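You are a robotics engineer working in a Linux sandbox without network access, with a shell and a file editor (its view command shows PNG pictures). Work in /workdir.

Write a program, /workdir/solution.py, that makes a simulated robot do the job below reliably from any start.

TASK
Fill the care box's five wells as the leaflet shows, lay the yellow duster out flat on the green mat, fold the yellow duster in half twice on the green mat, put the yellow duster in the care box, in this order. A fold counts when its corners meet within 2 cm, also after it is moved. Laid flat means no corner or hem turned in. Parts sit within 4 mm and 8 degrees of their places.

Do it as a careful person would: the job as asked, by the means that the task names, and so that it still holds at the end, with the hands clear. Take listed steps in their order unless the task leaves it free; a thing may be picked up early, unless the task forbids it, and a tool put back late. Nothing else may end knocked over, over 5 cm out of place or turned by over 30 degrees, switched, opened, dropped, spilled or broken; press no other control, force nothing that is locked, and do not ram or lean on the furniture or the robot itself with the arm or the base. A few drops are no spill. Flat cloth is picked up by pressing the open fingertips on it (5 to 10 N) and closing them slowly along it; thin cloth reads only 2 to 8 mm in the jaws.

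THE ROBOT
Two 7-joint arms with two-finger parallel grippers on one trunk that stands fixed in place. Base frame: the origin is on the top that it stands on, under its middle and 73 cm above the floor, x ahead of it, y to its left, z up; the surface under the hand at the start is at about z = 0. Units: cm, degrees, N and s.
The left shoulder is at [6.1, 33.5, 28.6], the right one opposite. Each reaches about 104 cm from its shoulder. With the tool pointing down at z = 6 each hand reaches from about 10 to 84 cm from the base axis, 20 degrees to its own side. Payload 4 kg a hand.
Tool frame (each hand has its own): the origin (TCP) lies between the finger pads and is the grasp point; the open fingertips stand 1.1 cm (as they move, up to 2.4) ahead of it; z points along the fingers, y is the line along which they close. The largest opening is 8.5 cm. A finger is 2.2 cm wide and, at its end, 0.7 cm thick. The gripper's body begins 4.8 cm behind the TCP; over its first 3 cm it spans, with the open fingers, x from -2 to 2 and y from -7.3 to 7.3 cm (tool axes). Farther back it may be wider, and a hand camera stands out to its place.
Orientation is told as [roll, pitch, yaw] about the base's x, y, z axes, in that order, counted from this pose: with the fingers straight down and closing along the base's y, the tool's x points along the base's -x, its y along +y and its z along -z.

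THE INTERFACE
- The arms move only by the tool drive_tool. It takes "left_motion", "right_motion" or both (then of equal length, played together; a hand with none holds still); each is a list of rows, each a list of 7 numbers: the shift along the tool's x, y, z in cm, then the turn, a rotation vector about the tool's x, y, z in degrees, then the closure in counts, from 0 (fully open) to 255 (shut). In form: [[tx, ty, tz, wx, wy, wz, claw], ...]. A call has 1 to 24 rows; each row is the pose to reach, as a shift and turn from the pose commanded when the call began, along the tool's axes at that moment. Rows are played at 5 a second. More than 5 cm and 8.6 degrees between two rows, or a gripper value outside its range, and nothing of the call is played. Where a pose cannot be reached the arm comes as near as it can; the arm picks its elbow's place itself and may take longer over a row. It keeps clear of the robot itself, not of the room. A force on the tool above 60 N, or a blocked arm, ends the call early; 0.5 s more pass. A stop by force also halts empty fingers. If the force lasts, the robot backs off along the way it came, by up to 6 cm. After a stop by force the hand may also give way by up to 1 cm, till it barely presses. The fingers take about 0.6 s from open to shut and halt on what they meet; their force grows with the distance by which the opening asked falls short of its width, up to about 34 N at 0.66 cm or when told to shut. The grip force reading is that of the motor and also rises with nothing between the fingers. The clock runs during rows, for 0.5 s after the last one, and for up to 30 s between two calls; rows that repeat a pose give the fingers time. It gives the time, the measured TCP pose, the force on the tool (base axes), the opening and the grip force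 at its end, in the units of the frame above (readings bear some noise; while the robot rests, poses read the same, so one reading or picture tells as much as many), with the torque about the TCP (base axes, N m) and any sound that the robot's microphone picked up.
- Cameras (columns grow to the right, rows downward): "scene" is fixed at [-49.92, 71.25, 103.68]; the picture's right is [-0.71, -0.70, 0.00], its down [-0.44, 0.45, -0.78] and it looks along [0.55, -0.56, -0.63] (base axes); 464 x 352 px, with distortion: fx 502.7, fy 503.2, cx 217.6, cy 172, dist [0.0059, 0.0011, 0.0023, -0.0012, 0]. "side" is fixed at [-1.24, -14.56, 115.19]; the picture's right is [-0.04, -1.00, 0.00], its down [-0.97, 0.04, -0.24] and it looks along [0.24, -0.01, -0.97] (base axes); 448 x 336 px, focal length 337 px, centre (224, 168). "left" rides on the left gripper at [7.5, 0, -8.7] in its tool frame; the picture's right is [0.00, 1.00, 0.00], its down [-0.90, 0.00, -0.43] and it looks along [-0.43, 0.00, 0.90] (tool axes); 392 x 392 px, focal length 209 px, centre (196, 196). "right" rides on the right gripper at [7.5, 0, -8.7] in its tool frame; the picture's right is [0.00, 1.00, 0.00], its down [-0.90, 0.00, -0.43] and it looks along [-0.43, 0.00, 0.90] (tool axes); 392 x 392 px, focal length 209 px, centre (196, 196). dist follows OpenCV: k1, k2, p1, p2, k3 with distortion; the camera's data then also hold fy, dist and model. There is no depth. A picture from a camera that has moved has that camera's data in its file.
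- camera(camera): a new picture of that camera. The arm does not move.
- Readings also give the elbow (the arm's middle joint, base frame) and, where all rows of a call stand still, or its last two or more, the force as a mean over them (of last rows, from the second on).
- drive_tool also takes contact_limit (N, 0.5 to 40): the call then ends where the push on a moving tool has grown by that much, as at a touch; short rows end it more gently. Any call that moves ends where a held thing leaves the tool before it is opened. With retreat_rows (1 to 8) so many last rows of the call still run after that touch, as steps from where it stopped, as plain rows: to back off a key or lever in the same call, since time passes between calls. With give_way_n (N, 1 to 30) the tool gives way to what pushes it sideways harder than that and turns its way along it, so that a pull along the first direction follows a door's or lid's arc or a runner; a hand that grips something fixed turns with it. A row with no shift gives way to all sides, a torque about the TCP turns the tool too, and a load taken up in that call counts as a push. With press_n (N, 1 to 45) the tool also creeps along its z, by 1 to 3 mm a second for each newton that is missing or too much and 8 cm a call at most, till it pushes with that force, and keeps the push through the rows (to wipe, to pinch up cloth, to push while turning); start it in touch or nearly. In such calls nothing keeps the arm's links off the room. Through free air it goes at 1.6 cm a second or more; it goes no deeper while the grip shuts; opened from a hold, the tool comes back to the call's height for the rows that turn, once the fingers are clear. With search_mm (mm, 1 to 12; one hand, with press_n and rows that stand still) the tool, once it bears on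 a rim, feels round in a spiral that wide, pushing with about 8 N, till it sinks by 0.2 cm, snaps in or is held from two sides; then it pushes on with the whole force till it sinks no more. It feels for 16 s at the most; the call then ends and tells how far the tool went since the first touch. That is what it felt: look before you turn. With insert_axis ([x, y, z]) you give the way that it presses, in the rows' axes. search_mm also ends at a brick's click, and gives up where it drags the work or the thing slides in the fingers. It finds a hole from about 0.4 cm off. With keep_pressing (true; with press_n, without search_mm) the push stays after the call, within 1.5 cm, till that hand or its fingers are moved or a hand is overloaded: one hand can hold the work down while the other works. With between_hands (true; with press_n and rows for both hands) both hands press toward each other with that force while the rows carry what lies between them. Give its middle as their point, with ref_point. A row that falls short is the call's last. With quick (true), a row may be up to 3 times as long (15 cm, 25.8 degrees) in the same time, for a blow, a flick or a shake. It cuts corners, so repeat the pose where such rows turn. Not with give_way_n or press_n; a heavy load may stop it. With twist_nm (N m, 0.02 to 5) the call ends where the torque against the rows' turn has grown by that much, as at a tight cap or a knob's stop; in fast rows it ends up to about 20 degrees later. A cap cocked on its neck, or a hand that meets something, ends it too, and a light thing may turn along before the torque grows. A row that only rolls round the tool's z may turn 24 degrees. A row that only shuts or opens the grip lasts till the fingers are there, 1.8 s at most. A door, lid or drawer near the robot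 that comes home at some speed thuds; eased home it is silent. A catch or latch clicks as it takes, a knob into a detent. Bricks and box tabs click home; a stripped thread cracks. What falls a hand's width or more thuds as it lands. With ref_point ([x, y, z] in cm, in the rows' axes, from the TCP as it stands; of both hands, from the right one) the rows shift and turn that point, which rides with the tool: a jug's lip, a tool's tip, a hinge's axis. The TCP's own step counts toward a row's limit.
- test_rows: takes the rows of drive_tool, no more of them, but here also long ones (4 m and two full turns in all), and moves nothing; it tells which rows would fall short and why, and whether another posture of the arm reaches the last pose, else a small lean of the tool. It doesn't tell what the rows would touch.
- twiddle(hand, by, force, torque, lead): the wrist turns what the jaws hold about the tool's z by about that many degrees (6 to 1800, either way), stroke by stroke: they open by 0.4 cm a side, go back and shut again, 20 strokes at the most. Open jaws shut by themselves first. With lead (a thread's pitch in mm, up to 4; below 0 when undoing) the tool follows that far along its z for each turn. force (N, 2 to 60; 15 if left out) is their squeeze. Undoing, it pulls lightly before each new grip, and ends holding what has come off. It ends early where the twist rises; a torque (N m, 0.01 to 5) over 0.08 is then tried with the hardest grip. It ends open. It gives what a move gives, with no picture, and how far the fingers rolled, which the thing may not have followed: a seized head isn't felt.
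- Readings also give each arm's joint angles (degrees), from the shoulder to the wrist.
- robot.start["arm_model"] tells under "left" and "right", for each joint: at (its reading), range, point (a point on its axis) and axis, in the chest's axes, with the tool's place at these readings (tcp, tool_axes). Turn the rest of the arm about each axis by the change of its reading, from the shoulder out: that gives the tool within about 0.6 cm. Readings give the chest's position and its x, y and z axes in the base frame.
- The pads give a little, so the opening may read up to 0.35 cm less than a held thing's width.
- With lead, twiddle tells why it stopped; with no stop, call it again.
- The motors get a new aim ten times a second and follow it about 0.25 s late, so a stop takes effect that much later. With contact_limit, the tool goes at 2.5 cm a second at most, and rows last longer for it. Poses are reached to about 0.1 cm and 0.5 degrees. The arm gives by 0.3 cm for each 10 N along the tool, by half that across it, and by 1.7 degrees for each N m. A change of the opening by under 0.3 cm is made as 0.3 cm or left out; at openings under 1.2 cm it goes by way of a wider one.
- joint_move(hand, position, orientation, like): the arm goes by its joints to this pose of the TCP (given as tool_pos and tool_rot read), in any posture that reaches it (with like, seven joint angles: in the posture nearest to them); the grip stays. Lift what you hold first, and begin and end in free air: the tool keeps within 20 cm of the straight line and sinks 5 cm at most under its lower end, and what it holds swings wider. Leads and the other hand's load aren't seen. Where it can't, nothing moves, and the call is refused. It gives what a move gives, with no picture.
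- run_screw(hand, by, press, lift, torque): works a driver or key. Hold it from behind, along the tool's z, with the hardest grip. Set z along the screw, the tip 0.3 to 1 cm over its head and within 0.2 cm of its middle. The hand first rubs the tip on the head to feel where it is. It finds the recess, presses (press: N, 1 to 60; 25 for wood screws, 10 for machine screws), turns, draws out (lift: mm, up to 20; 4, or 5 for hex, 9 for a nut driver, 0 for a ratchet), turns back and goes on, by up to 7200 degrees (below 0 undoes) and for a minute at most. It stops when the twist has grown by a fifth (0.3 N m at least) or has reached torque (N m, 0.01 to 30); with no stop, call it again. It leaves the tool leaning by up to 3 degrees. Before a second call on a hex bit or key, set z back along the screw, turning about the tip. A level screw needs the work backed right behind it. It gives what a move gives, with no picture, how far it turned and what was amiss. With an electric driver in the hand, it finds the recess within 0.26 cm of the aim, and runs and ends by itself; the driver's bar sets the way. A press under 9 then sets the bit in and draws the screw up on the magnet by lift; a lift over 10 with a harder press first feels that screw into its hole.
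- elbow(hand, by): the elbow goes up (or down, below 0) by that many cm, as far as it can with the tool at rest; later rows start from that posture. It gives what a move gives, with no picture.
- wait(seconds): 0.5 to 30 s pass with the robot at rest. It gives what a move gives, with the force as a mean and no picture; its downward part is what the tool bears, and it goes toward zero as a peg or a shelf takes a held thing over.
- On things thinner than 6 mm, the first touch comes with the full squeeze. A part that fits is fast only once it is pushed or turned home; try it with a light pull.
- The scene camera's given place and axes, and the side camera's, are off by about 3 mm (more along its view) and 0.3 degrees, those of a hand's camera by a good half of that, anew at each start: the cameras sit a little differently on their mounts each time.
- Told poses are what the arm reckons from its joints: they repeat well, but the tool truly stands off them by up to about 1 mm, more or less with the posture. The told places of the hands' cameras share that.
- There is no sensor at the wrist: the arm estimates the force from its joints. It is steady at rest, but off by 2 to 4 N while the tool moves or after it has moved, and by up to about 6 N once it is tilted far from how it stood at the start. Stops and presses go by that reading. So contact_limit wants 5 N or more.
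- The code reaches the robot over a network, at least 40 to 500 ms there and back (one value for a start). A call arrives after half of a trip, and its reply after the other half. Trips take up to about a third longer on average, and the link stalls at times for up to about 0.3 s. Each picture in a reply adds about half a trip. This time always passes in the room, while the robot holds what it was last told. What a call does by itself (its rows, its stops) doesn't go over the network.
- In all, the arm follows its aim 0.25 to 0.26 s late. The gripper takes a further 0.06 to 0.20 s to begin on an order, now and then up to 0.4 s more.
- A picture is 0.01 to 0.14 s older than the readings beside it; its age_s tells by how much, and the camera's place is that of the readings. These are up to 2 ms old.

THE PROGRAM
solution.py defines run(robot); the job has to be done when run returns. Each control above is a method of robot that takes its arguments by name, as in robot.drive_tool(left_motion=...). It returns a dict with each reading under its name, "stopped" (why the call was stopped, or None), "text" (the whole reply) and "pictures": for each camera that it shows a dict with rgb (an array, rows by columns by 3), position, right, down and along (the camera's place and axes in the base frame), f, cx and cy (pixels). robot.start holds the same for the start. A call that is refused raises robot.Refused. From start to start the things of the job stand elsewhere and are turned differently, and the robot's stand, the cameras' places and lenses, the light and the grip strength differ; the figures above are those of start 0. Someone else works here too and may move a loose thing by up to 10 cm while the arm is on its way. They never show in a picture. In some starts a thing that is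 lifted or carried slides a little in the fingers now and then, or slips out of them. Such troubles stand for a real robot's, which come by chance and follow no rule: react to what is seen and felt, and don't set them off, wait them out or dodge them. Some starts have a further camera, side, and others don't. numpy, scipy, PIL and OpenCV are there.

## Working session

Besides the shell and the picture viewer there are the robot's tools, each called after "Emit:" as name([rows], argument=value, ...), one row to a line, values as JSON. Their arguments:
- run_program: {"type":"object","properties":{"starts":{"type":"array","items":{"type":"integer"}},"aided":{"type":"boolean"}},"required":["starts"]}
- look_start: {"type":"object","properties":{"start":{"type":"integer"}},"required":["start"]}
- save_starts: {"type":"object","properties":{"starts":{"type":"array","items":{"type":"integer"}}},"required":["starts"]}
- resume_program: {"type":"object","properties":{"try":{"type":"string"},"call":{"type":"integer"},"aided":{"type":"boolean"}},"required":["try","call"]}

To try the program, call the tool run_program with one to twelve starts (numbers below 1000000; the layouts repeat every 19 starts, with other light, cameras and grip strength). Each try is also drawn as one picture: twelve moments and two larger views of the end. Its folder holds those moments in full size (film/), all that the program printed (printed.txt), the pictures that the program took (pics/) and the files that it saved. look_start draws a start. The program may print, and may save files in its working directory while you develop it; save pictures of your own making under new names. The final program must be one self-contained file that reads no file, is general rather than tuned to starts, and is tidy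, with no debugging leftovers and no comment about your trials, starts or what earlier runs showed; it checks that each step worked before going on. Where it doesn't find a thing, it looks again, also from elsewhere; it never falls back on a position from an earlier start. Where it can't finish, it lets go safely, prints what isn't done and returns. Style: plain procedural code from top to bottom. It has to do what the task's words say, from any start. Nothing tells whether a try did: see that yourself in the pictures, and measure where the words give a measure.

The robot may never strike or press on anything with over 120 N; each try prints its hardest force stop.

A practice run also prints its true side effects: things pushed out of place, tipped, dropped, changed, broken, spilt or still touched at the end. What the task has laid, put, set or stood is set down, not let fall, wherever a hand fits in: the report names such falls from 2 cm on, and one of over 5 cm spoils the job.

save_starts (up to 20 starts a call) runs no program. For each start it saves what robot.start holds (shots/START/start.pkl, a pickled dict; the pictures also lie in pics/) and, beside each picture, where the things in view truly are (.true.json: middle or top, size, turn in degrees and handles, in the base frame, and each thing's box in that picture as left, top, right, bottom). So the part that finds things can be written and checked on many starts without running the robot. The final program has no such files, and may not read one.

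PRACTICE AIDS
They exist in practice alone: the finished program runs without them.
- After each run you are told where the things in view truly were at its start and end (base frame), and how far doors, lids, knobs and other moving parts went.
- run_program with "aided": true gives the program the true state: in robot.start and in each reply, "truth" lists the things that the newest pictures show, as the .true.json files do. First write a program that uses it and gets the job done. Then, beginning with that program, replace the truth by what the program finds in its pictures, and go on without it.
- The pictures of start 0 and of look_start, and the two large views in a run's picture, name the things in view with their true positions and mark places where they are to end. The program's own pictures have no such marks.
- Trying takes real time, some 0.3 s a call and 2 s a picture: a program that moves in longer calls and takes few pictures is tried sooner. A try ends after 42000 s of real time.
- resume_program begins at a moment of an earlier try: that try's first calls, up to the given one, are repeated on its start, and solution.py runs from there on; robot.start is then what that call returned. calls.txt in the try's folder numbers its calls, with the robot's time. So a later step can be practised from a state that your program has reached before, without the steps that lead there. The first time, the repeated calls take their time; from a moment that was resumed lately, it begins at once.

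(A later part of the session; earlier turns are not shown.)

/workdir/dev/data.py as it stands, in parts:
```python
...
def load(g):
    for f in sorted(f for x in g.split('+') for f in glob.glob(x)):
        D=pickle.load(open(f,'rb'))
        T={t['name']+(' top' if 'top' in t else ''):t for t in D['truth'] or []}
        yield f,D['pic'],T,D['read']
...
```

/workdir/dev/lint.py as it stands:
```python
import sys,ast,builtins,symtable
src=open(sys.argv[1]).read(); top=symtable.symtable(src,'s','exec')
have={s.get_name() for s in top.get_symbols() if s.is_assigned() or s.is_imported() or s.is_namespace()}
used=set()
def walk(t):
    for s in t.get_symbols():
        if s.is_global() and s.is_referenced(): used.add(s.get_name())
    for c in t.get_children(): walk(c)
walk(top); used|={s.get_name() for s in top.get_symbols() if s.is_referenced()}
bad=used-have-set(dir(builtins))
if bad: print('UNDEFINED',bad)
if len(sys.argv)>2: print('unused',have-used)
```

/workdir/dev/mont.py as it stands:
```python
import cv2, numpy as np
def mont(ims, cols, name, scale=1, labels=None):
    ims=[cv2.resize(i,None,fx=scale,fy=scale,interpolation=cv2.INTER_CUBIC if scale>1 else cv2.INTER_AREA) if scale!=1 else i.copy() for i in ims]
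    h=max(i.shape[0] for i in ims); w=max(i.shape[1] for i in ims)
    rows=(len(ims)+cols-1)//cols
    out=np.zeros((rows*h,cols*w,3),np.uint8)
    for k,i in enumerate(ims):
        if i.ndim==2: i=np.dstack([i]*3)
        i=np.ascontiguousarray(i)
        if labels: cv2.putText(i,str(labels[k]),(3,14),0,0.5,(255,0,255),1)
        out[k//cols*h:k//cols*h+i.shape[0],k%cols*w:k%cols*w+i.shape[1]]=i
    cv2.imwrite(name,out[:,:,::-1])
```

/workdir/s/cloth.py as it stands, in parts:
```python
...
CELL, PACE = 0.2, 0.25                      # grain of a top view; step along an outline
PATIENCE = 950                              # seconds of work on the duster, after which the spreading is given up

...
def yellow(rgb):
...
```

Emit:
run_program(starts=[159,160,161,162,163,164,165,166,167,168,169,170])

```text
start 159: the program ran to its end; ended at 1307 s after 630 calls; force stops 0; side effects: none; picture: runs/070_start159/film.png
truly, at the start (base frame, cm): oak oil bottle middle [13.2, -15.5, 5.3], turned -144.0 degrees; beeswax jar middle [20.5, -39.7, 2.4], turned -94.0 degrees; green touch-up pot middle [22.1, -25.7, 2.8], turned -173.0 degrees; blue touch-up pot middle [19.7, -11.7, 2.8], turned 8.0 degrees; cork block middle [36.1, -39.4, 3.5], turned -93.0 degrees; yellow duster middle [33.1, 50.7, 1.7], its own corners [[40.7, 51.5, 0.1], [32.2, 49.3, 1.0], [19.3, 51.5, 0.1], [38.0, 54.9, 1.2]], 27% lying open; green mat top [39.5, 13.5, 0.2], turned -90.0 degrees; care box top [44.1, -23.5, 0.8], turned -90.0 degrees; care leaflet middle [65.4, -29.0, 13.3], turned -90.0 degrees; care box middle [41.0, -23.5, 1.8], turned -90.0 degrees
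truly, at the end (base frame, cm): oak oil bottle middle [30.9, -14.2, 6.1], turned -144.0 degrees; beeswax jar middle [31.1, -19.3, 3.2], turned -34.0 degrees; green touch-up pot middle [30.9, -24.6, 3.6], turned 111.0 degrees; blue touch-up pot middle [30.9, -29.2, 3.6], turned 6.0 degrees; cork block middle [31.0, -33.3, 4.3], turned -90.0 degrees; yellow duster middle [43.9, -23.8, 1.3], its own corners [[35.5, -18.2, 1.2], [36.7, -16.5, 1.0], [38.3, -15.2, 0.9], [35.9, -16.8, 0.9]], 27% lying open; green mat top [39.5, 13.5, 0.2], turned -90.0 degrees; care box top [44.1, -23.5, 0.8], turned -90.0 degrees; care box middle [41.0, -23.5, 1.8], turned -90.0 degrees; care leaflet middle [65.4, -29.0, 13.3], turned -90.0 degrees
Not done: fold it twice, put it in the box (the duster is in the box, but its corners seem not to meet).

start 160: the program ran to its end; ended at 522 s after 266 calls; force stops 0; side effects: none; picture: runs/070_start160/film.png
truly, at the start (base frame, cm): oak oil bottle middle [6.7, -11.4, 5.3], turned -142.0 degrees; beeswax jar middle [21.1, -8.2, 2.4], turned 174.0 degrees; green touch-up pot middle [37.5, -34.0, 2.8], turned 168.0 degrees; blue touch-up pot middle [7.4, -18.3, 2.8], turned 38.0 degrees; cork block middle [9.6, 3.9, 3.5], turned -55.0 degrees; yellow duster middle [31.6, 59.4, 1.8], its own corners [[38.8, 63.4, 0.1], [32.6, 56.1, 0.1], [20.1, 58.3, 0.1], [35.5, 66.8, -3.7]], 30% lying open; green mat top [39.5, 23.5, 0.2], turned -90.0 degrees; care box top [44.1, -13.5, 0.8], turned -90.0 degrees; care box middle [41.0, -13.5, 1.8], turned -90.0 degrees; care leaflet middle [65.4, -19.0, 13.3], turned -90.0 degrees
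truly, at the end (base frame, cm): oak oil bottle middle [30.9, -4.3, 6.1], turned -112.0 degrees; beeswax jar middle [31.0, -9.4, 3.2], turned 143.0 degrees; green touch-up pot middle [30.8, -14.7, 3.6], turned -147.0 degrees; blue touch-up pot middle [30.9, -19.1, 3.6], turned -97.0 degrees; cork block middle [30.8, -23.4, 4.3], turned -90.0 degrees; yellow duster middle [43.7, -12.8, 1.2], its own corners [[36.0, -6.1, 1.3], [36.3, -5.4, 1.8], [36.4, -4.9, 1.0], [37.1, -4.8, 0.9]], 27% lying open; green mat top [39.5, 23.5, 0.2], turned -90.0 degrees; care box top [44.1, -13.5, 0.8], turned -90.0 degrees; care box middle [41.0, -13.5, 1.8], turned -90.0 degrees; care leaflet middle [65.4, -19.0, 13.3], turned -90.0 degrees

start 161: the program ran to its end; ended at 569 s after 287 calls; force stops 0; side effects: none; picture: runs/070_start161/film.png
truly, at the start (base frame, cm): oak oil bottle middle [6.3, -22.3, 5.3], turned -80.0 degrees; beeswax jar middle [11.0, -4.2, 2.4], turned -41.0 degrees; green touch-up pot middle [10.7, 20.4, 2.8], turned -115.0 degrees; blue touch-up pot middle [14.9, -25.3, 2.8], turned 20.0 degrees; cork block middle [10.5, 5.3, 3.5], turned -165.0 degrees; yellow duster middle [27.5, 65.2, 1.4], its own corners [[35.3, 69.5, 0.1], [26.4, 64.6, 0.1], [16.3, 64.1, 0.1], [29.7, 72.5, -4.5]], 32% lying open; green mat top [34.5, 28.5, 0.2], turned -90.0 degrees; care box top [39.1, -8.5, 0.8], turned -90.0 degrees; care leaflet middle [60.4, -14.0, 13.3], turned -90.0 degrees; care box middle [36.0, -8.5, 1.8], turned -90.0 degrees
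truly, at the end (base frame, cm): oak oil bottle middle [25.9, 0.8, 6.1], turned 144.0 degrees; beeswax jar middle [25.9, -4.6, 3.2], turned -7.0 degrees; green touch-up pot middle [26.0, -9.6, 3.6], turned 80.0 degrees; blue touch-up pot middle [25.9, -14.1, 3.6], turned -130.0 degrees; cork block middle [26.0, -18.3, 4.3], turned 90.0 degrees; yellow duster middle [39.0, -8.4, 1.2], its own corners [[31.9, -0.5, 1.2], [32.8, -0.3, 1.0], [32.1, -1.0, 0.9], [32.0, -1.0, 2.3]], 26% lying open; green mat top [34.5, 28.5, 0.2], turned -90.0 degrees; care box top [39.1, -8.5, 0.8], turned -90.0 degrees; care box middle [36.0, -8.5, 1.8], turned -90.0 degrees; care leaflet middle [60.4, -14.0, 13.3], turned -90.0 degrees

start 162: the program ran to its end; ended at 1180 s after 618 calls; force stops 0; side effects: none; picture: runs/070_start162/film.png
truly, at the start (base frame, cm): oak oil bottle middle [21.7, -25.6, 5.3], turned 153.0 degrees; beeswax jar middle [1.4, 11.4, 2.4], turned 41.0 degrees; green touch-up pot middle [10.1, 10.2, 2.8], turned 60.0 degrees; blue touch-up pot middle [6.2, -9.4, 2.8], turned -155.0 degrees; cork block middle [17.7, 5.9, 3.5], turned 155.0 degrees; yellow duster middle [37.9, 67.2, 1.8], its own corners [[43.8, 71.5, 0.1], [37.8, 66.5, 0.3], [25.7, 63.7, 0.1], [36.2, 77.9, -0.3]], 31% lying open; green mat top [39.5, 33.5, 0.2], turned -90.0 degrees; care box top [44.1, -3.5, 0.8], turned -90.0 degrees; care box middle [41.0, -3.5, 1.8], turned -90.0 degrees; care leaflet middle [65.4, -9.0, 13.3], turned -90.0 degrees
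truly, at the end (base frame, cm): oak oil bottle middle [30.9, 5.8, 6.1], turned -162.0 degrees; beeswax jar middle [31.0, 0.6, 3.2], turned -4.0 degrees; green touch-up pot middle [30.9, -4.8, 3.6], turned 90.0 degrees; blue touch-up pot middle [30.9, -9.1, 3.6], turned -111.0 degrees; cork block middle [30.9, -13.3, 4.3], turned 90.0 degrees; yellow duster middle [41.6, 36.9, 1.3], its own corners [[39.1, 17.4, 0.7], [38.5, 38.7, 0.3], [40.2, 53.2, 1.8], [44.5, 37.6, 0.7]], 36% lying open; green mat top [39.5, 33.5, 0.2], turned -90.0 degrees; care box top [44.1, -3.5, 0.8], turned -90.0 degrees; care box middle [41.0, -3.5, 1.8], turned -90.0 degrees; care leaflet middle [65.4, -9.0, 13.3], turned -90.0 degrees
Not done: lay the duster out flat, fold it twice, put it in the box (the duster does not come to lie flat or does not stay folded).

start 163: the program ran to its end; ended at 673 s after 294 calls; force stops 0; side effects: none; picture: runs/070_start163/film.png
truly, at the start (base frame, cm): oak oil bottle middle [16.0, -5.3, 5.3], turned 88.0 degrees; beeswax jar middle [9.0, -7.3, 2.4], turned 81.0 degrees; green touch-up pot middle [15.5, -23.0, 2.8], turned 50.0 degrees; blue touch-up pot middle [4.2, 10.0, 2.8], turned -114.0 degrees; cork block middle [7.8, -17.2, 3.5], turned 1.0 degrees; yellow duster middle [21.0, 59.2, 1.7], its own corners [[29.1, 60.4, 0.1], [20.1, 58.9, 0.1], [8.2, 60.8, 0.1], [24.6, 69.7, 0.1]], 31% lying open; green mat top [34.5, 28.5, 0.2], turned -90.0 degrees; care box top [39.1, -8.5, 0.8], turned -90.0 degrees; care leaflet middle [60.4, -14.0, 13.3], turned -90.0 degrees; care box middle [36.0, -8.5, 1.8], turned -90.0 degrees
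truly, at the end (base frame, cm): oak oil bottle middle [25.9, 0.6, 6.1], turned 72.0 degrees; beeswax jar middle [25.9, -4.5, 3.2], turned 96.0 degrees; green touch-up pot middle [25.9, -9.7, 3.6], turned -54.0 degrees; blue touch-up pot middle [25.8, -14.3, 3.6], turned -168.0 degrees; cork block middle [25.9, -18.4, 4.3], turned 90.0 degrees; yellow duster middle [38.7, -8.2, 1.2], its own corners [[31.5, -0.4, 1.4], [32.1, -0.4, 1.2], [31.5, -1.2, 1.1], [31.6, -0.8, 1.6]], 26% lying open; green mat top [34.5, 28.5, 0.2], turned -90.0 degrees; care box top [39.1, -8.5, 0.8], turned -90.0 degrees; care box middle [36.0, -8.5, 1.8], turned -90.0 degrees; care leaflet middle [60.4, -14.0, 13.3], turned -90.0 degrees

start 164: the program ran to its end; ended at 609 s after 288 calls; force stops 0; side effects: none; picture: runs/070_start164/film.png
truly, at the start (base frame, cm): oak oil bottle middle [14.4, -23.6, 5.3], turned 76.0 degrees; beeswax jar middle [20.8, -3.0, 2.4], turned 146.0 degrees; green touch-up pot middle [7.4, 13.9, 2.8], turned -128.0 degrees; blue touch-up pot middle [7.0, -7.4, 2.8], turned -159.0 degrees; cork block middle [14.4, -11.4, 3.5], turned -142.0 degrees; yellow duster middle [37.2, 61.8, 1.8], its own corners [[45.1, 65.4, 0.1], [36.6, 61.1, 0.1], [23.2, 60.0, 0.1], [39.8, 70.2, 0.1]], 29% lying open; green mat top [39.5, 33.5, 0.2], turned -90.0 degrees; care box top [44.1, -3.5, 0.8], turned -90.0 degrees; care box middle [41.0, -3.5, 1.8], turned -90.0 degrees; care leaflet middle [65.4, -9.0, 13.3], turned -90.0 degrees
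truly, at the end (base frame, cm): oak oil bottle middle [30.9, 5.6, 6.1], turned -58.0 degrees; beeswax jar middle [31.0, 0.6, 3.2], turned 101.0 degrees; green touch-up pot middle [30.8, -4.6, 3.6], turned -128.0 degrees; blue touch-up pot middle [30.8, -9.1, 3.6], turned -125.0 degrees; cork block middle [30.9, -13.4, 4.3], turned -90.0 degrees; yellow duster middle [44.3, -3.4, 1.2], its own corners [[37.9, 4.4, 1.0], [37.7, 4.3, 0.9], [37.0, 4.6, 2.0], [37.7, 4.6, 1.0]], 26% lying open; green mat top [39.5, 33.5, 0.2], turned -90.0 degrees; care box top [44.1, -3.5, 0.8], turned -90.0 degrees; care box middle [41.0, -3.5, 1.8], turned -90.0 degrees; care leaflet middle [65.4, -9.0, 13.3], turned -90.0 degrees

start 165: the program ran to its end; ended at 616 s after 267 calls; force stops 0; side effects: none; picture: runs/070_start165/film.png
truly, at the start (base frame, cm): oak oil bottle middle [35.3, -44.0, 5.3], turned -168.0 degrees; beeswax jar middle [4.9, -15.7, 2.4], turned -130.0 degrees; green touch-up pot middle [17.3, -11.8, 2.8], turned 87.0 degrees; blue touch-up pot middle [0.1, -23.7, 2.8], turned 130.0 degrees; cork block middle [17.7, -23.7, 3.5], turned 18.0 degrees; yellow duster middle [29.3, 51.0, 1.7], its own corners [[36.3, 57.5, 0.1], [29.7, 48.1, 0.1], [17.6, 46.9, 0.1], [28.9, 61.1, 0.1]], 31% lying open; green mat top [34.5, 18.5, 0.2], turned -90.0 degrees; care box top [39.1, -18.5, 0.8], turned -90.0 degrees; care leaflet middle [60.4, -24.0, 13.3], turned -90.0 degrees; care box middle [36.0, -18.5, 1.8], turned -90.0 degrees
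truly, at the end (base frame, cm): oak oil bottle middle [25.8, -9.3, 6.1], turned -92.0 degrees; beeswax jar middle [25.9, -14.5, 3.2], turned -174.0 degrees; green touch-up pot middle [25.8, -19.8, 3.6], turned 89.0 degrees; blue touch-up pot middle [25.9, -24.3, 3.6], turned 51.0 degrees; cork block middle [25.8, -28.4, 4.3], turned 91.0 degrees; yellow duster middle [39.3, -17.6, 1.2], its own corners [[32.1, -9.5, 1.3], [32.6, -10.0, 0.9], [33.0, -9.3, 1.1], [32.4, -9.4, 1.3]], 27% lying open; green mat top [34.5, 18.5, 0.2], turned -90.0 degrees; care box top [39.1, -18.5, 0.8], turned -90.0 degrees; care box middle [36.0, -18.5, 1.8], turned -90.0 degrees; care leaflet middle [60.4, -24.0, 13.3], turned -90.0 degrees

start 166: the program ran to its end; ended at 1179 s after 575 calls; force stops 0; side effects: none; picture: runs/070_start166/film.png
truly, at the start (base frame, cm): oak oil bottle middle [12.6, 6.4, 5.3], turned -121.0 degrees; beeswax jar middle [14.8, -5.8, 2.4], turned -123.0 degrees; green touch-up pot middle [19.1, 4.5, 2.8], turned 4.0 degrees; blue touch-up pot middle [29.9, -23.8, 2.8], turned 30.0 degrees; cork block middle [3.4, -11.9, 3.5], turned 131.0 degrees; yellow duster middle [28.9, 66.1, 1.8], its own corners [[37.5, 70.1, 0.1], [31.5, 62.0, 0.1], [17.4, 65.9, 0.1], [32.8, 75.5, 0.4]], 32% lying open; green mat top [39.5, 33.5, 0.2], turned -90.0 degrees; care box top [44.1, -3.5, 0.8], turned -90.0 degrees; care box middle [41.0, -3.5, 1.8], turned -90.0 degrees; care leaflet middle [65.4, -9.0, 13.3], turned -90.0 degrees
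truly, at the end (base frame, cm): oak oil bottle middle [30.9, 5.7, 6.1], turned -118.0 degrees; beeswax jar middle [30.9, 0.6, 3.2], turned 177.0 degrees; green touch-up pot middle [30.8, -4.6, 3.6], turned 4.0 degrees; blue touch-up pot middle [30.9, -9.2, 3.6], turned 75.0 degrees; cork block middle [30.8, -13.3, 4.3], turned 90.0 degrees; yellow duster middle [43.6, -3.5, 1.3], its own corners [[35.4, 3.2, 0.9], [37.3, 4.1, 1.0], [36.2, 3.8, 0.9], [36.2, 3.6, 1.2]], 26% lying open; green mat top [39.5, 33.5, 0.2], turned -90.0 degrees; care box top [44.1, -3.5, 0.8], turned -90.0 degrees; care box middle [41.0, -3.5, 1.8], turned -90.0 degrees; care leaflet middle [65.4, -9.0, 13.3], turned -90.0 degrees

start 167: the program ran to its end; ended at 486 s after 251 calls; force stops 0; side effects: none; picture: runs/070_start167/film.png
truly, at the start (base frame, cm): oak oil bottle middle [33.7, -38.8, 5.3], turned 158.0 degrees; beeswax jar middle [20.3, -3.8, 2.4], turned 140.0 degrees; green touch-up pot middle [13.4, 12.3, 2.8], turned 133.0 degrees; blue touch-up pot middle [19.9, -28.2, 2.8], turned -1.0 degrees; cork block middle [6.0, 7.6, 3.5], turned 9.0 degrees; yellow duster middle [28.3, 57.9, 1.7], its own corners [[37.9, 57.7, 0.1], [27.7, 54.1, 0.5], [15.9, 63.0, 0.1], [36.1, 65.1, 0.1]], 33% lying open; green mat top [39.5, 23.5, 0.2], turned -90.0 degrees; care box top [44.1, -13.5, 0.8], turned -90.0 degrees; care box middle [41.0, -13.5, 1.8], turned -90.0 degrees; care leaflet middle [65.4, -19.0, 13.3], turned -90.0 degrees
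truly, at the end (base frame, cm): oak oil bottle middle [30.9, -4.2, 6.1], turned -128.0 degrees; beeswax jar middle [30.8, -9.3, 3.2], turned 95.0 degrees; green touch-up pot middle [30.8, -14.6, 3.6], turned 147.0 degrees; blue touch-up pot middle [30.9, -19.0, 3.6], turned -74.0 degrees; cork block middle [30.9, -23.2, 4.3], turned 90.0 degrees; yellow duster middle [43.9, -13.2, 1.2], its own corners [[36.6, -6.2, 1.0], [36.7, -5.3, 1.6], [36.3, -5.1, 1.1], [37.4, -5.3, 0.9]], 27% lying open; green mat top [39.5, 23.5, 0.2], turned -90.0 degrees; care box top [44.1, -13.5, 0.8], turned -90.0 degrees; care box middle [41.0, -13.5, 1.8], turned -90.0 degrees; care leaflet middle [65.4, -19.0, 13.3], turned -90.0 degrees

start 168: the program ran to its end; ended at 627 s after 319 calls; force stops 0; side effects: none; picture: runs/070_start168/film.png
truly, at the start (base frame, cm): oak oil bottle middle [23.2, -9.2, 5.3], turned -17.0 degrees; beeswax jar middle [2.2, -15.4, 2.4], turned -58.0 degrees; green touch-up pot middle [8.7, 16.0, 2.8], turned 105.0 degrees; blue touch-up pot middle [29.1, -38.6, 2.8], turned -22.0 degrees; cork block middle [18.8, -17.6, 3.5], turned 98.0 degrees; yellow duster middle [29.9, 54.4, 2.0], its own corners [[37.3, 57.9, 0.1], [29.4, 54.6, 0.8], [18.2, 54.1, 0.1], [33.0, 62.6, 0.1]], 29% lying open; green mat top [39.5, 23.5, 0.2], turned -90.0 degrees; care box top [44.1, -13.5, 0.8], turned -90.0 degrees; care box middle [41.0, -13.5, 1.8], turned -90.0 degrees; care leaflet middle [65.4, -19.0, 13.3], turned -90.0 degrees
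truly, at the end (base frame, cm): oak oil bottle middle [30.9, -4.3, 6.1], turned 13.0 degrees; beeswax jar middle [30.9, -9.6, 3.2], turned 18.0 degrees; green touch-up pot middle [30.8, -14.6, 3.6], turned 134.0 degrees; blue touch-up pot middle [30.9, -19.3, 3.6], turned 53.0 degrees; cork block middle [30.9, -23.3, 4.3], turned 90.0 degrees; yellow duster middle [44.1, -13.2, 1.2], its own corners [[37.3, -5.3, 1.1], [37.1, -5.6, 0.9], [36.9, -5.7, 1.9], [37.2, -5.5, 1.8]], 25% lying open; green mat top [39.5, 23.5, 0.2], turned -90.0 degrees; care box top [44.1, -13.5, 0.8], turned -90.0 degrees; care box middle [41.0, -13.5, 1.8], turned -90.0 degrees; care leaflet middle [65.4, -19.0, 13.3], turned -90.0 degrees

start 169: the program ran to its end; ended at 503 s after 254 calls; force stops 0; side effects: none; picture: runs/070_start169/film.png
truly, at the start (base frame, cm): oak oil bottle middle [7.0, -8.1, 5.3], turned 6.0 degrees; beeswax jar middle [22.0, -36.8, 2.4], turned -178.0 degrees; green touch-up pot middle [0.6, -24.5, 2.8], turned -6.0 degrees; blue touch-up pot middle [11.0, 6.1, 2.8], turned 116.0 degrees; cork block middle [18.5, -16.0, 3.5], turned -6.0 degrees; yellow duster middle [31.4, 52.7, 1.6], its own corners [[38.8, 55.0, 0.1], [31.0, 49.7, 0.1], [16.8, 51.7, 0.1], [34.5, 62.8, -0.2]], 31% lying open; green mat top [39.5, 18.5, 0.2], turned -90.0 degrees; care box top [44.1, -18.5, 0.8], turned -90.0 degrees; care box middle [41.0, -18.5, 1.8], turned -90.0 degrees; care leaflet middle [65.4, -24.0, 13.3], turned -90.0 degrees
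truly, at the end (base frame, cm): oak oil bottle middle [30.9, -9.3, 6.1], turned -9.0 degrees; beeswax jar middle [31.0, -14.4, 3.2], turned -134.0 degrees; green touch-up pot middle [30.8, -19.7, 3.6], turned -97.0 degrees; blue touch-up pot middle [30.9, -24.2, 3.6], turned -170.0 degrees; cork block middle [30.9, -28.2, 4.3], turned 90.0 degrees; yellow duster middle [43.9, -18.1, 1.2], its own corners [[36.6, -11.4, 0.9], [36.2, -10.4, 1.6], [36.2, -10.4, 1.4], [37.4, -10.2, 1.1]], 27% lying open; green mat top [39.5, 18.5, 0.2], turned -90.0 degrees; care box top [44.1, -18.5, 0.8], turned -90.0 degrees; care box middle [41.0, -18.5, 1.8], turned -90.0 degrees; care leaflet middle [65.4, -24.0, 13.3], turned -90.0 degrees

start 170: the program ran to its end; ended at 551 s after 312 calls; force stops 0; side effects: none; picture: runs/070_start170/film.png
truly, at the start (base frame, cm): oak oil bottle middle [32.1, -41.6, 5.3], turned 61.0 degrees; beeswax jar middle [10.3, -9.4, 2.4], turned 163.0 degrees; green touch-up pot middle [6.7, 12.7, 2.8], turned 60.0 degrees; blue touch-up pot middle [7.3, -23.7, 2.8], turned -172.0 degrees; cork block middle [17.3, -22.6, 3.5], turned -180.0 degrees; yellow duster middle [30.5, 48.8, 1.8], its own corners [[39.2, 51.4, 0.1], [29.5, 47.0, 0.1], [17.3, 49.3, 0.1], [35.0, 56.7, 0.1]], 31% lying open; green mat top [34.5, 18.5, 0.2], turned -90.0 degrees; care box top [39.1, -18.5, 0.8], turned -90.0 degrees; care leaflet middle [60.4, -24.0, 13.3], turned -90.0 degrees; care box middle [36.0, -18.5, 1.8], turned -90.0 degrees
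truly, at the end (base frame, cm): oak oil bottle middle [25.9, -9.4, 6.1], turned 137.0 degrees; beeswax jar middle [25.9, -14.4, 3.2], turned 130.0 degrees; green touch-up pot middle [25.8, -19.6, 3.6], turned 176.0 degrees; blue touch-up pot middle [25.9, -24.1, 3.6], turned 40.0 degrees; cork block middle [25.9, -28.2, 4.3], turned -90.0 degrees; yellow duster middle [39.1, -18.0, 1.2], its own corners [[31.9, -10.0, 1.1], [32.3, -10.1, 0.9], [31.6, -10.8, 0.9], [32.6, -10.1, 1.3]], 26% lying open; green mat top [34.5, 18.5, 0.2], turned -90.0 degrees; care box top [39.1, -18.5, 0.8], turned -90.0 degrees; care box middle [36.0, -18.5, 1.8], turned -90.0 degrees; care leaflet middle [60.4, -24.0, 13.3], turned -90.0 degrees
```

```bash
cd /workdir; cmp solution.py bak/s_070/solution.py && echo "solution.py is the tested one"; python3 - <<'E'
import numpy as np
C={159:[[35.5,-18.2,1.2],[36.7,-16.5,1.0],[38.3,-15.2,0.9],[35.9,-16.8,0.9]],
160:[[36.0,-6.1,1.3],[36.3,-5.4,1.8],[36.4,-4.9,1.0],[37.1,-4.8,0.9]],
161:[[31.9,-0.5,1.2],[32.8,-0.3,1.0],[32.1,-1.0,0.9],[32.0,-1.0,2.3]],
163:[[31.5,-0.4,1.4],[32.1,-0.4,1.2],[31.5,-1.2,1.1],[31.6,-0.8,1.6]],
164:[[37.9,4.4,1.0],[37.7,4.3,0.9],[37.0,4.6,2.0],[37.7,4.6,1.0]],
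165:[[32.1,-9.5,1.3],[32.6,-10.0,0.9],[33.0,-9.3,1.1],[32.4,-9.4,1.3]],
166:[[35.4,3.2,0.9],[37.3,4.1,1.0],[36.2,3.8,0.9],[36.2,3.6,1.2]],
167:[[36.6,-6.2,1.0],[36.7,-5.3,1.6],[36.3,-5.1,1.1],[37.4,-5.3,0.9]],
168:[[37.3,-5.3,1.1],[37.1,-5.6,0.9],[36.9,-5.7,1.9],[37.2,-5.5,1.8]],
169:[[36.6,-11.4,0.9],[36.2,-10.4,1.6],[36.2,-10.4,1.4],[37.4,-10.2,1.1]],
170:[[31.9,-10.0,1.1],[32.3,-10.1,0.9],[31.6,-10.8,0.9],[32.6,-10.1,1.3]]}
for k,c in C.items():
    c=np.array(c); print(k,{(j,i):round(float(np.linalg.norm(c[i]-c[j])),2) for i in range(4) for j in range(i)})
E
for d in runs/070_*; do echo $d $(stat -c %y $d/solution.py | cut -c12-19) $(stat -c %y $d/film.png | cut -c12-19) $(ls $d/pics | wc -l) $(cat $d/printed.txt | head -c 100); done; cat dev/t81.py; cat dev/ld.py
```

```text
solution.py is the tested one
159 {(0, 1): 2.09, (0, 2): 4.11, (1, 2): 2.06, (0, 3): 1.49, (1, 3): 0.86, (2, 3): 2.88}
160 {(0, 1): 0.91, (0, 2): 1.3, (1, 2): 0.95, (0, 3): 1.75, (1, 3): 1.35, (2, 3): 0.71}
161 {(0, 1): 0.94, (0, 2): 0.62, (1, 2): 0.99, (0, 3): 1.21, (1, 3): 1.68, (2, 3): 1.4}
163 {(0, 1): 0.63, (0, 2): 0.85, (1, 2): 1.0, (0, 3): 0.46, (1, 3): 0.75, (2, 3): 0.65}
164 {(0, 1): 0.24, (0, 2): 1.36, (1, 2): 1.34, (0, 3): 0.28, (1, 3): 0.32, (2, 3): 1.22}
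165 {(0, 1): 0.81, (0, 2): 0.94, (1, 2): 0.83, (0, 3): 0.32, (1, 3): 0.75, (2, 3): 0.64}
166 {(0, 1): 2.1, (0, 2): 1.0, (1, 2): 1.14, (0, 3): 0.94, (1, 3): 1.22, (2, 3): 0.36}
167 {(0, 1): 1.09, (0, 2): 1.14, (1, 2): 0.67, (0, 3): 1.21, (1, 3): 0.99, (2, 3): 1.14}
168 {(0, 1): 0.41, (0, 2): 0.98, (1, 2): 1.02, (0, 3): 0.73, (1, 3): 0.91, (2, 3): 0.37}
169 {(0, 1): 1.28, (0, 2): 1.19, (1, 2): 0.2, (0, 3): 1.46, (1, 3): 1.32, (2, 3): 1.25}
170 {(0, 1): 0.46, (0, 2): 0.88, (1, 2): 0.99, (0, 3): 0.73, (1, 3): 0.5, (2, 3): 1.28}
runs/070_start159 22:45:18 00:00:00 166 Not done: fold it twice, put it in the box (the duster is in the box, but its corners seem not to me
runs/070_start160 22:45:16 00:00:00 84
runs/070_start161 22:45:56 00:00:00 88
runs/070_start162 22:45:55 00:00:00 154 Not done: lay the duster out flat, fold it twice, put it in the box (the duster does not come to lie
runs/070_start163 22:45:56 00:00:00 86
runs/070_start164 22:45:17 00:00:00 90
runs/070_start165 22:45:57 00:00:00 82
runs/070_start166 22:45:57 00:00:00 158
runs/070_start167 22:46:00 00:00:00 82
runs/070_start168 22:45:17 00:00:00 94
runs/070_start169 22:45:17 00:00:00 80
runs/070_start170 22:45:18 00:00:00 98
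from ld import *
ims=[];lab=[]
for n in sys.argv[2:]:
    r='%s_start%s'%(sys.argv[1],n); k=0; row=[]
    for f in sorted(glob.glob('/workdir/runs/%s/pics/*_[lr]*.png'%r),key=lambda f:int(f.split('/')[-1].split('_')[0])):
        j=json.load(open(f[:-4]+'.json')); im=cv2.imread(f)[...,::-1].copy(); m=s.yellow(im.astype(np.float32))
        num=int(f.split('/')[-1].split('_')[0])
        if num>60 and m.sum()>3000 and (j['position'][2]>26 or 'right' in f and j['position'][2]<12):
            y,x=np.mean(np.nonzero(m),axis=1).astype(int); h=110 if j['position'][2]>26 else 190; p=np.pad(im,((200,200),(200,200),(0,0)))
            row.append((cv2.resize(p[y+200-h:y+200+h,x+200-h:x+200+h],(128,128),interpolation=cv2.INTER_AREA),'%s %d'%(n,num)))
    row+=[(np.zeros((128,128,3),np.uint8),'')]*(-len(row)%14); ims+=[a for a,b in row]; lab+=[b for a,b in row]
mont(ims,14,'/workdir/v/a.png',1,labels=lab)
import sys,glob,json,cv2,numpy as np
sys.path.insert(0,'/workdir'); sys.path.insert(0,'/workdir/dev')
import solution as s
from mont import mont
np.set_printoptions(precision=2,suppress=True,linewidth=220)
s.log=lambda *a:None
def ld(run,n,gap=8.5):
    f=[f for f in glob.glob('/workdir/runs/%s/pics/%03d_*.png'%(run,n))][0]
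    pic={k:(np.array(v) if isinstance(v,list) else v) for k,v in json.load(open(f[:-4]+'.json')).items()}
    pic['rgb']=cv2.imread(f)[...,::-1].copy()
    T=np.array([[0,1,0],[-0.9026,0,-0.4305],[-0.4305,0,0.9026]])
    R=np.stack([pic['right'],pic['down'],pic['along']],1)@T
    pic['pose']=(pic['position']-R@s.EYE,R)
    return s.study(pic,pic['pose'],gap)
```

View /workdir/runs/070_start166/film.png

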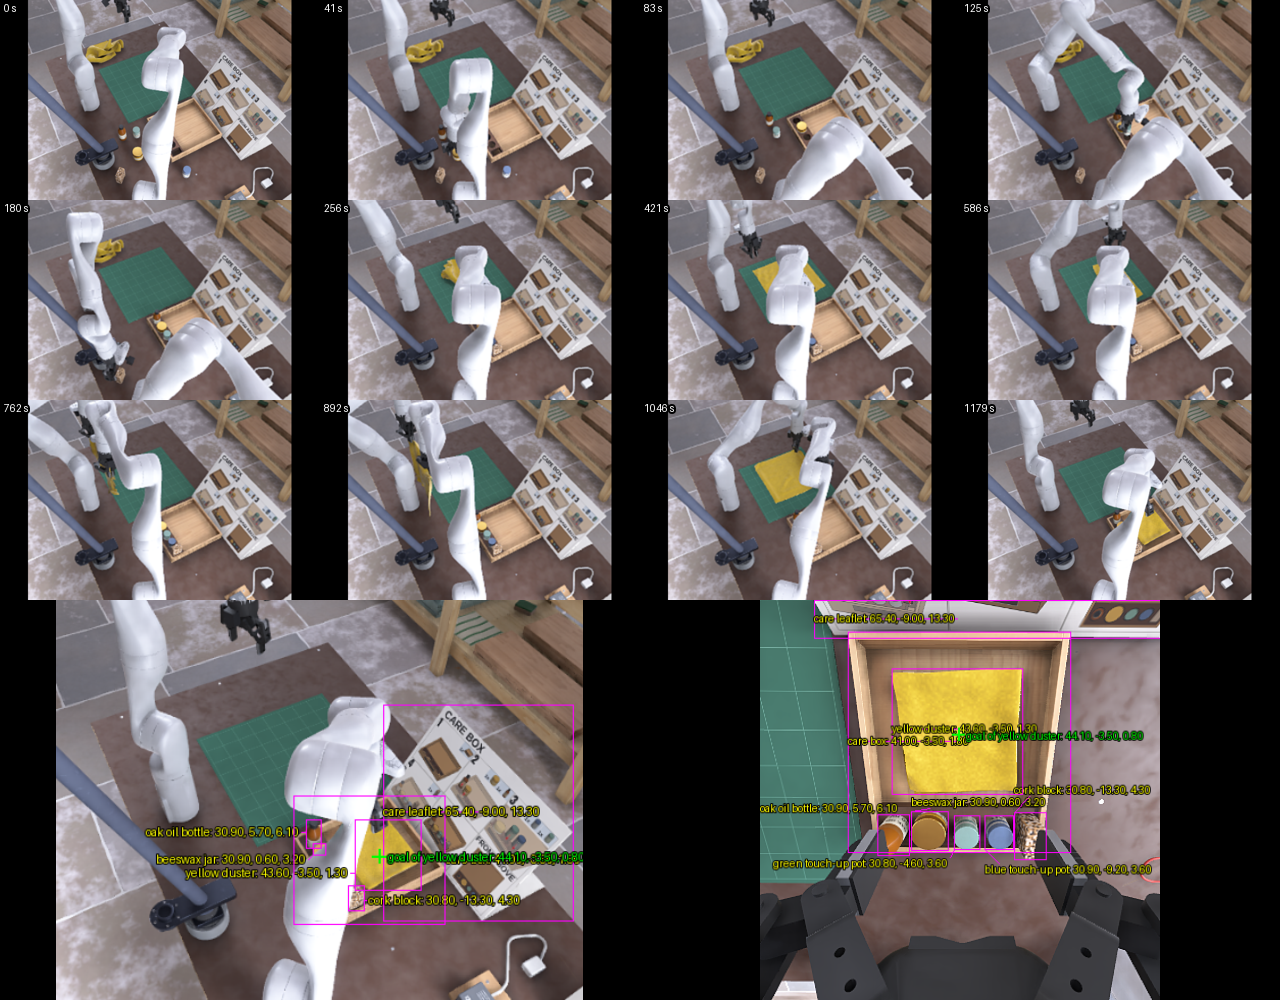

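```bash
cd /workdir/dev; python3 t81.py 070 159 162 166; cp ../v/a.png ../v/fail070.png
cat > t92.py <<'E'
from ld import *
ims=[];lab=[]
for n in (160,161,163,164,165,167,168,169,170):
    r='070_start%d'%n; row=[]
    for f in sorted(glob.glob('/workdir/runs/%s/pics/*_[lr]*.png'%r),key=lambda f:int(f.split('/')[-1].split('_')[0])):
        j=json.load(open(f[:-4]+'.json')); im=cv2.imread(f)[...,::-1].copy(); m=s.yellow(im.astype(np.float32))
        if m.sum()>3000 and j['position'][2]>26:
            y,x=np.mean(np.nonzero(m),axis=1).astype(int); h=120; p=np.pad(im,((200,200),(200,200),(0,0)))
            row.append(cv2.resize(p[y+200-h:y+200+h,x+200-h:x+200+h],(200,200),interpolation=cv2.INTER_AREA))
    ims+=row[-4:]; lab+=[n]*4
mont(ims,8,'/workdir/v/ok070.png',1,labels=lab)
E
python3 t92.py; cd ..; for d in runs/070_*; do echo $d $(grep -ci "thud\|left the\|slip" $d/calls.txt); done; sed -n 1,5p runs/070_start159/calls.txt; ls runs/070_start159
```

```text
runs/070_start159 0
runs/070_start160 0
runs/070_start161 0
runs/070_start162 0
runs/070_start163 0
runs/070_start164 0
runs/070_start165 0
runs/070_start166 0
runs/070_start167 0
runs/070_start168 0
runs/070_start169 0
runs/070_start170 0
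1 1.7 s drive_tool
2 1.9 s camera
3 2.2 s camera
4 4.8 s drive_tool
5 5.1 s camera
calls.txt
film
film.png
pics
printed.txt
solution.py
```

View /workdir/v/fail070.png

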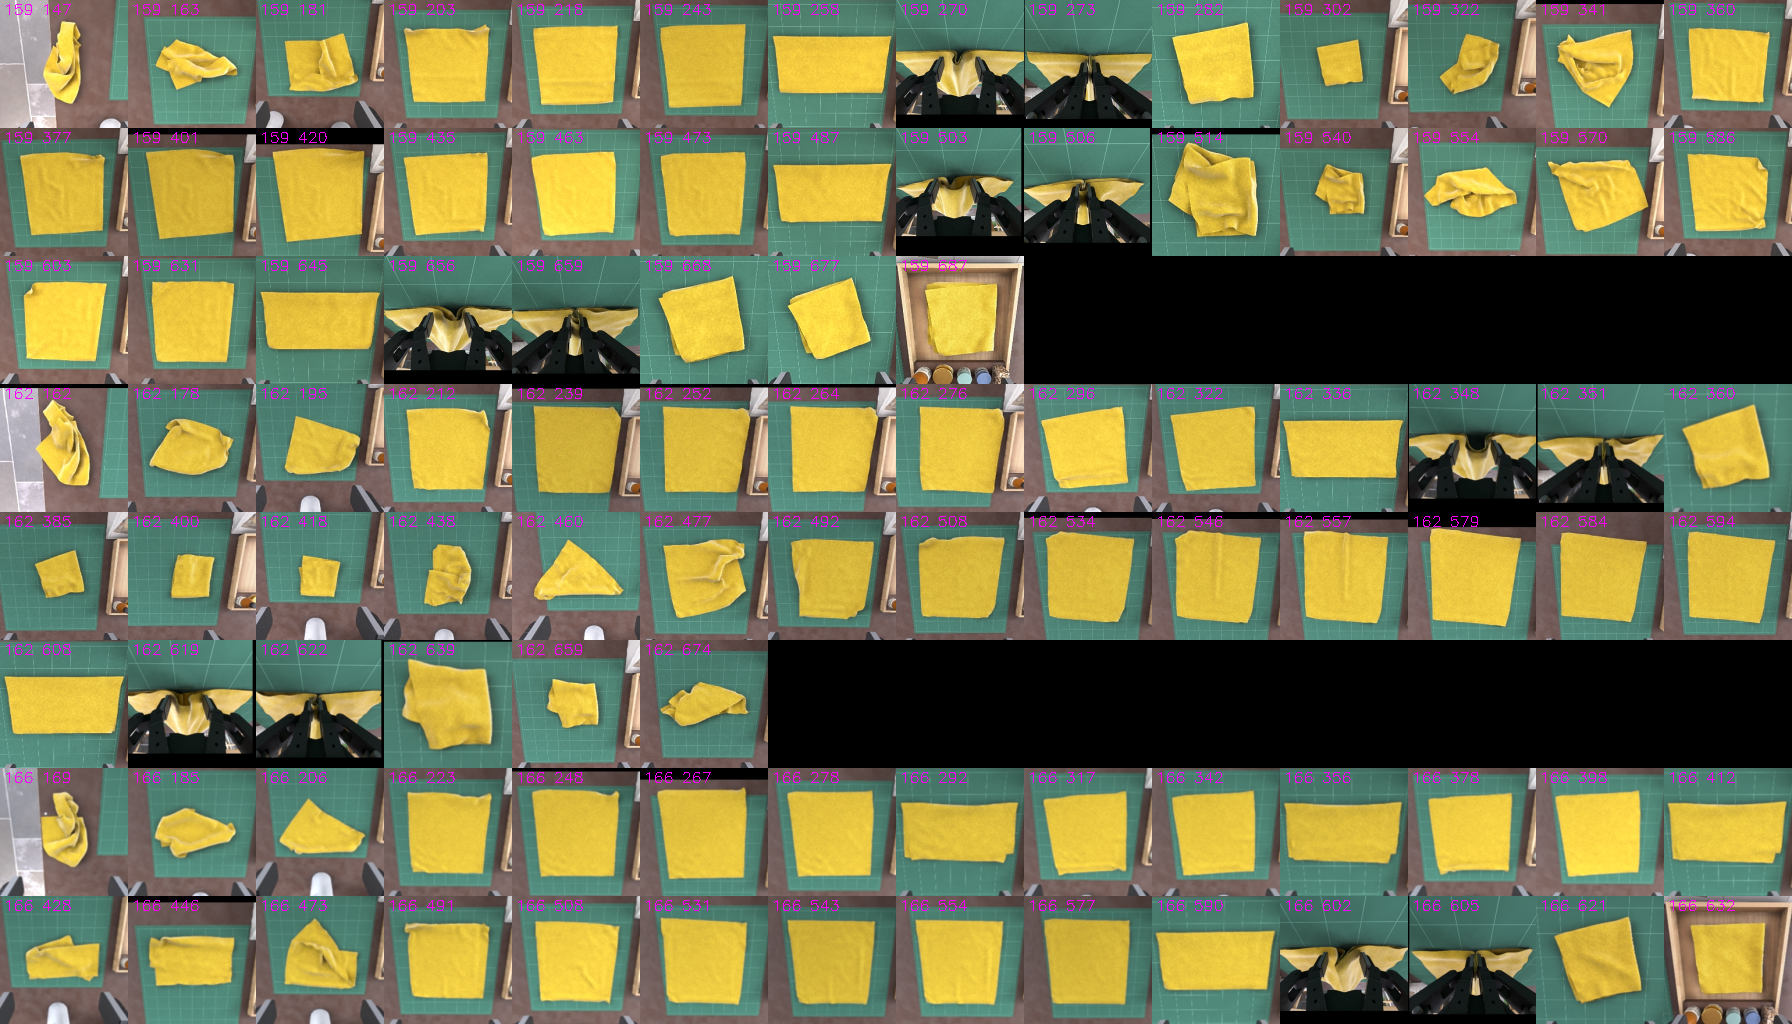

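View /workdir/v/ok070.png

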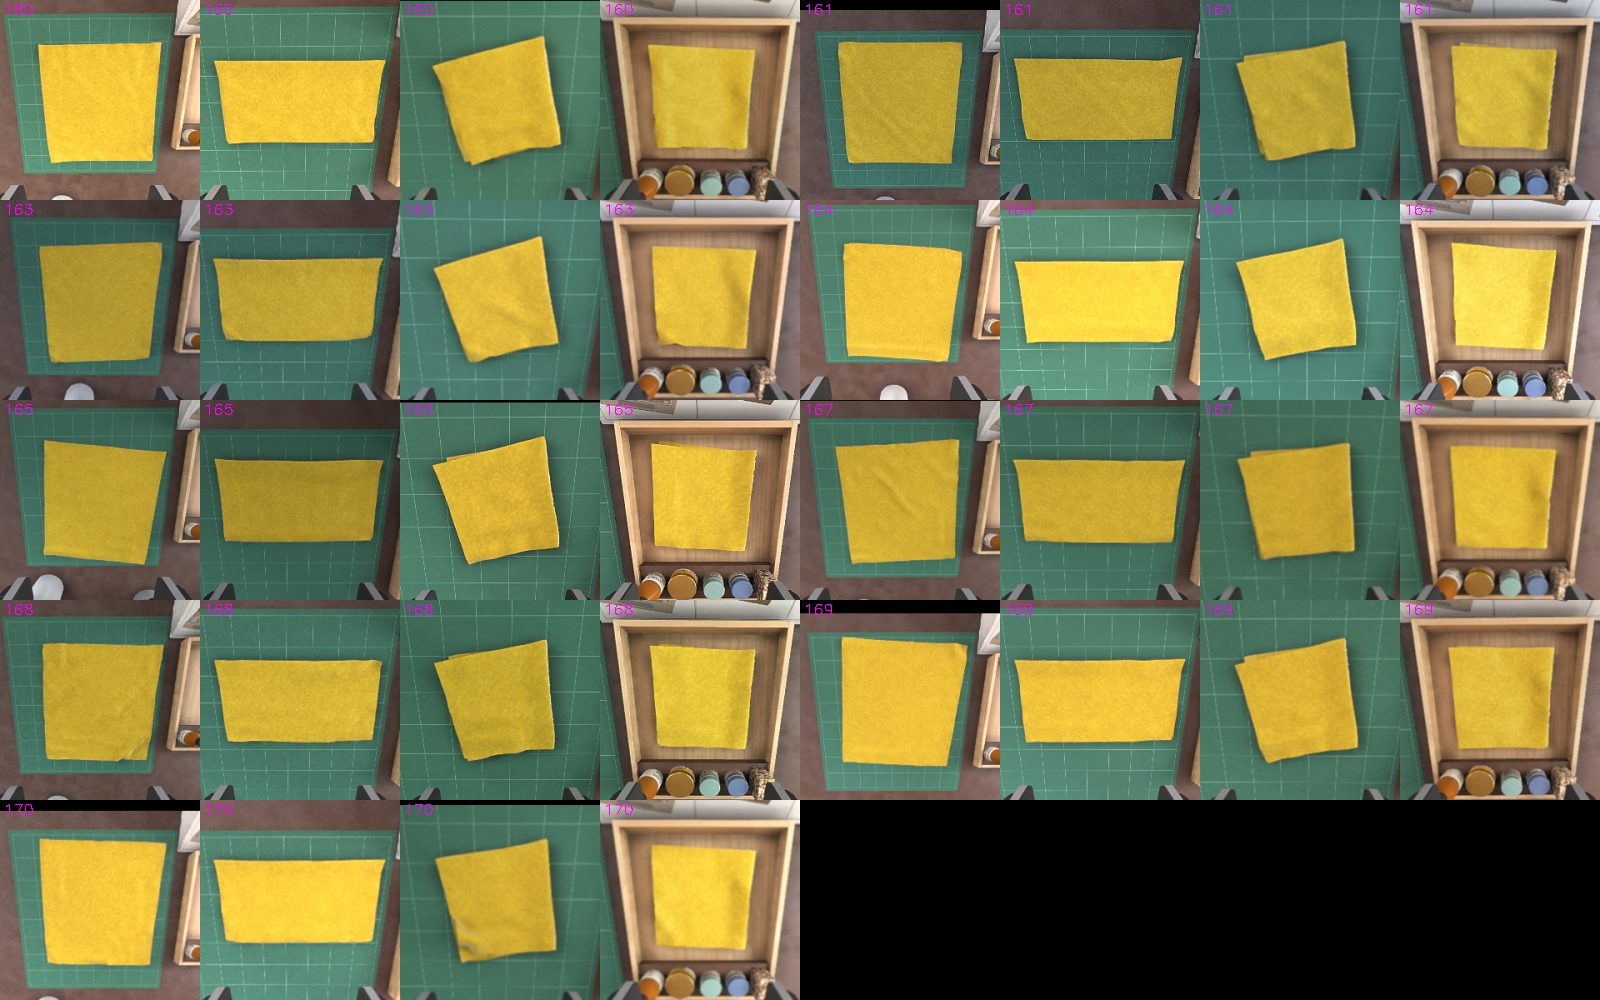

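```bash
cd /workdir; sed -i 's/^PATIENCE = 950 /PATIENCE = 3000/' solution.py s/cloth.py; diff solution.py bak/s_070/solution.py; python3 dev/lint.py solution.py; python3 -c "import solution; print(solution.PATIENCE, solution.run)"
cd dev; cat > t93.py <<'E'
from ld import *
ims=[];lab=[]
for n in range(159,171):
    r='070_start%d'%n; row=[]
    for f in sorted(glob.glob('/workdir/runs/%s/pics/*_[lr]*.png'%r),key=lambda f:int(f.split('/')[-1].split('_')[0])):
        num=int(f.split('/')[-1].split('_')[0]); j=json.load(open(f[:-4]+'.json')); im=cv2.imread(f)[...,::-1].copy()
        if num>60 and j['position'][1]>35 and j['position'][2]>40: break
        if num>12: row.append((cv2.resize(im[:330,31:361],(150,150),interpolation=cv2.INTER_AREA),'%d %d'%(n,num)))
    print(n,len(row),row[-1][1])
    if len(row)>16:
        row+=[(np.zeros((150,150,3),np.uint8),'')]*(-len(row)%12); ims+=[a for a,b in row]; lab+=[b for a,b in row]
mont(ims,12,'/workdir/v/parts070.png',1,labels=lab)
E
python3 t93.py
```

```text
1185c1185
< PATIENCE = 3000                             # seconds of work on the duster, after which the spreading is given up
---
> PATIENCE = 950                              # seconds of work on the duster, after which the spreading is given up
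3000 <function run at 0x7fc5ed58bd80>
159 17 159 142
160 18 160 167
161 20 161 182
162 18 162 157
163 17 163 161
164 20 164 167
165 17 165 166
166 20 166 164
167 17 167 147
168 17 168 141
169 17 169 164
170 24 170 197
```

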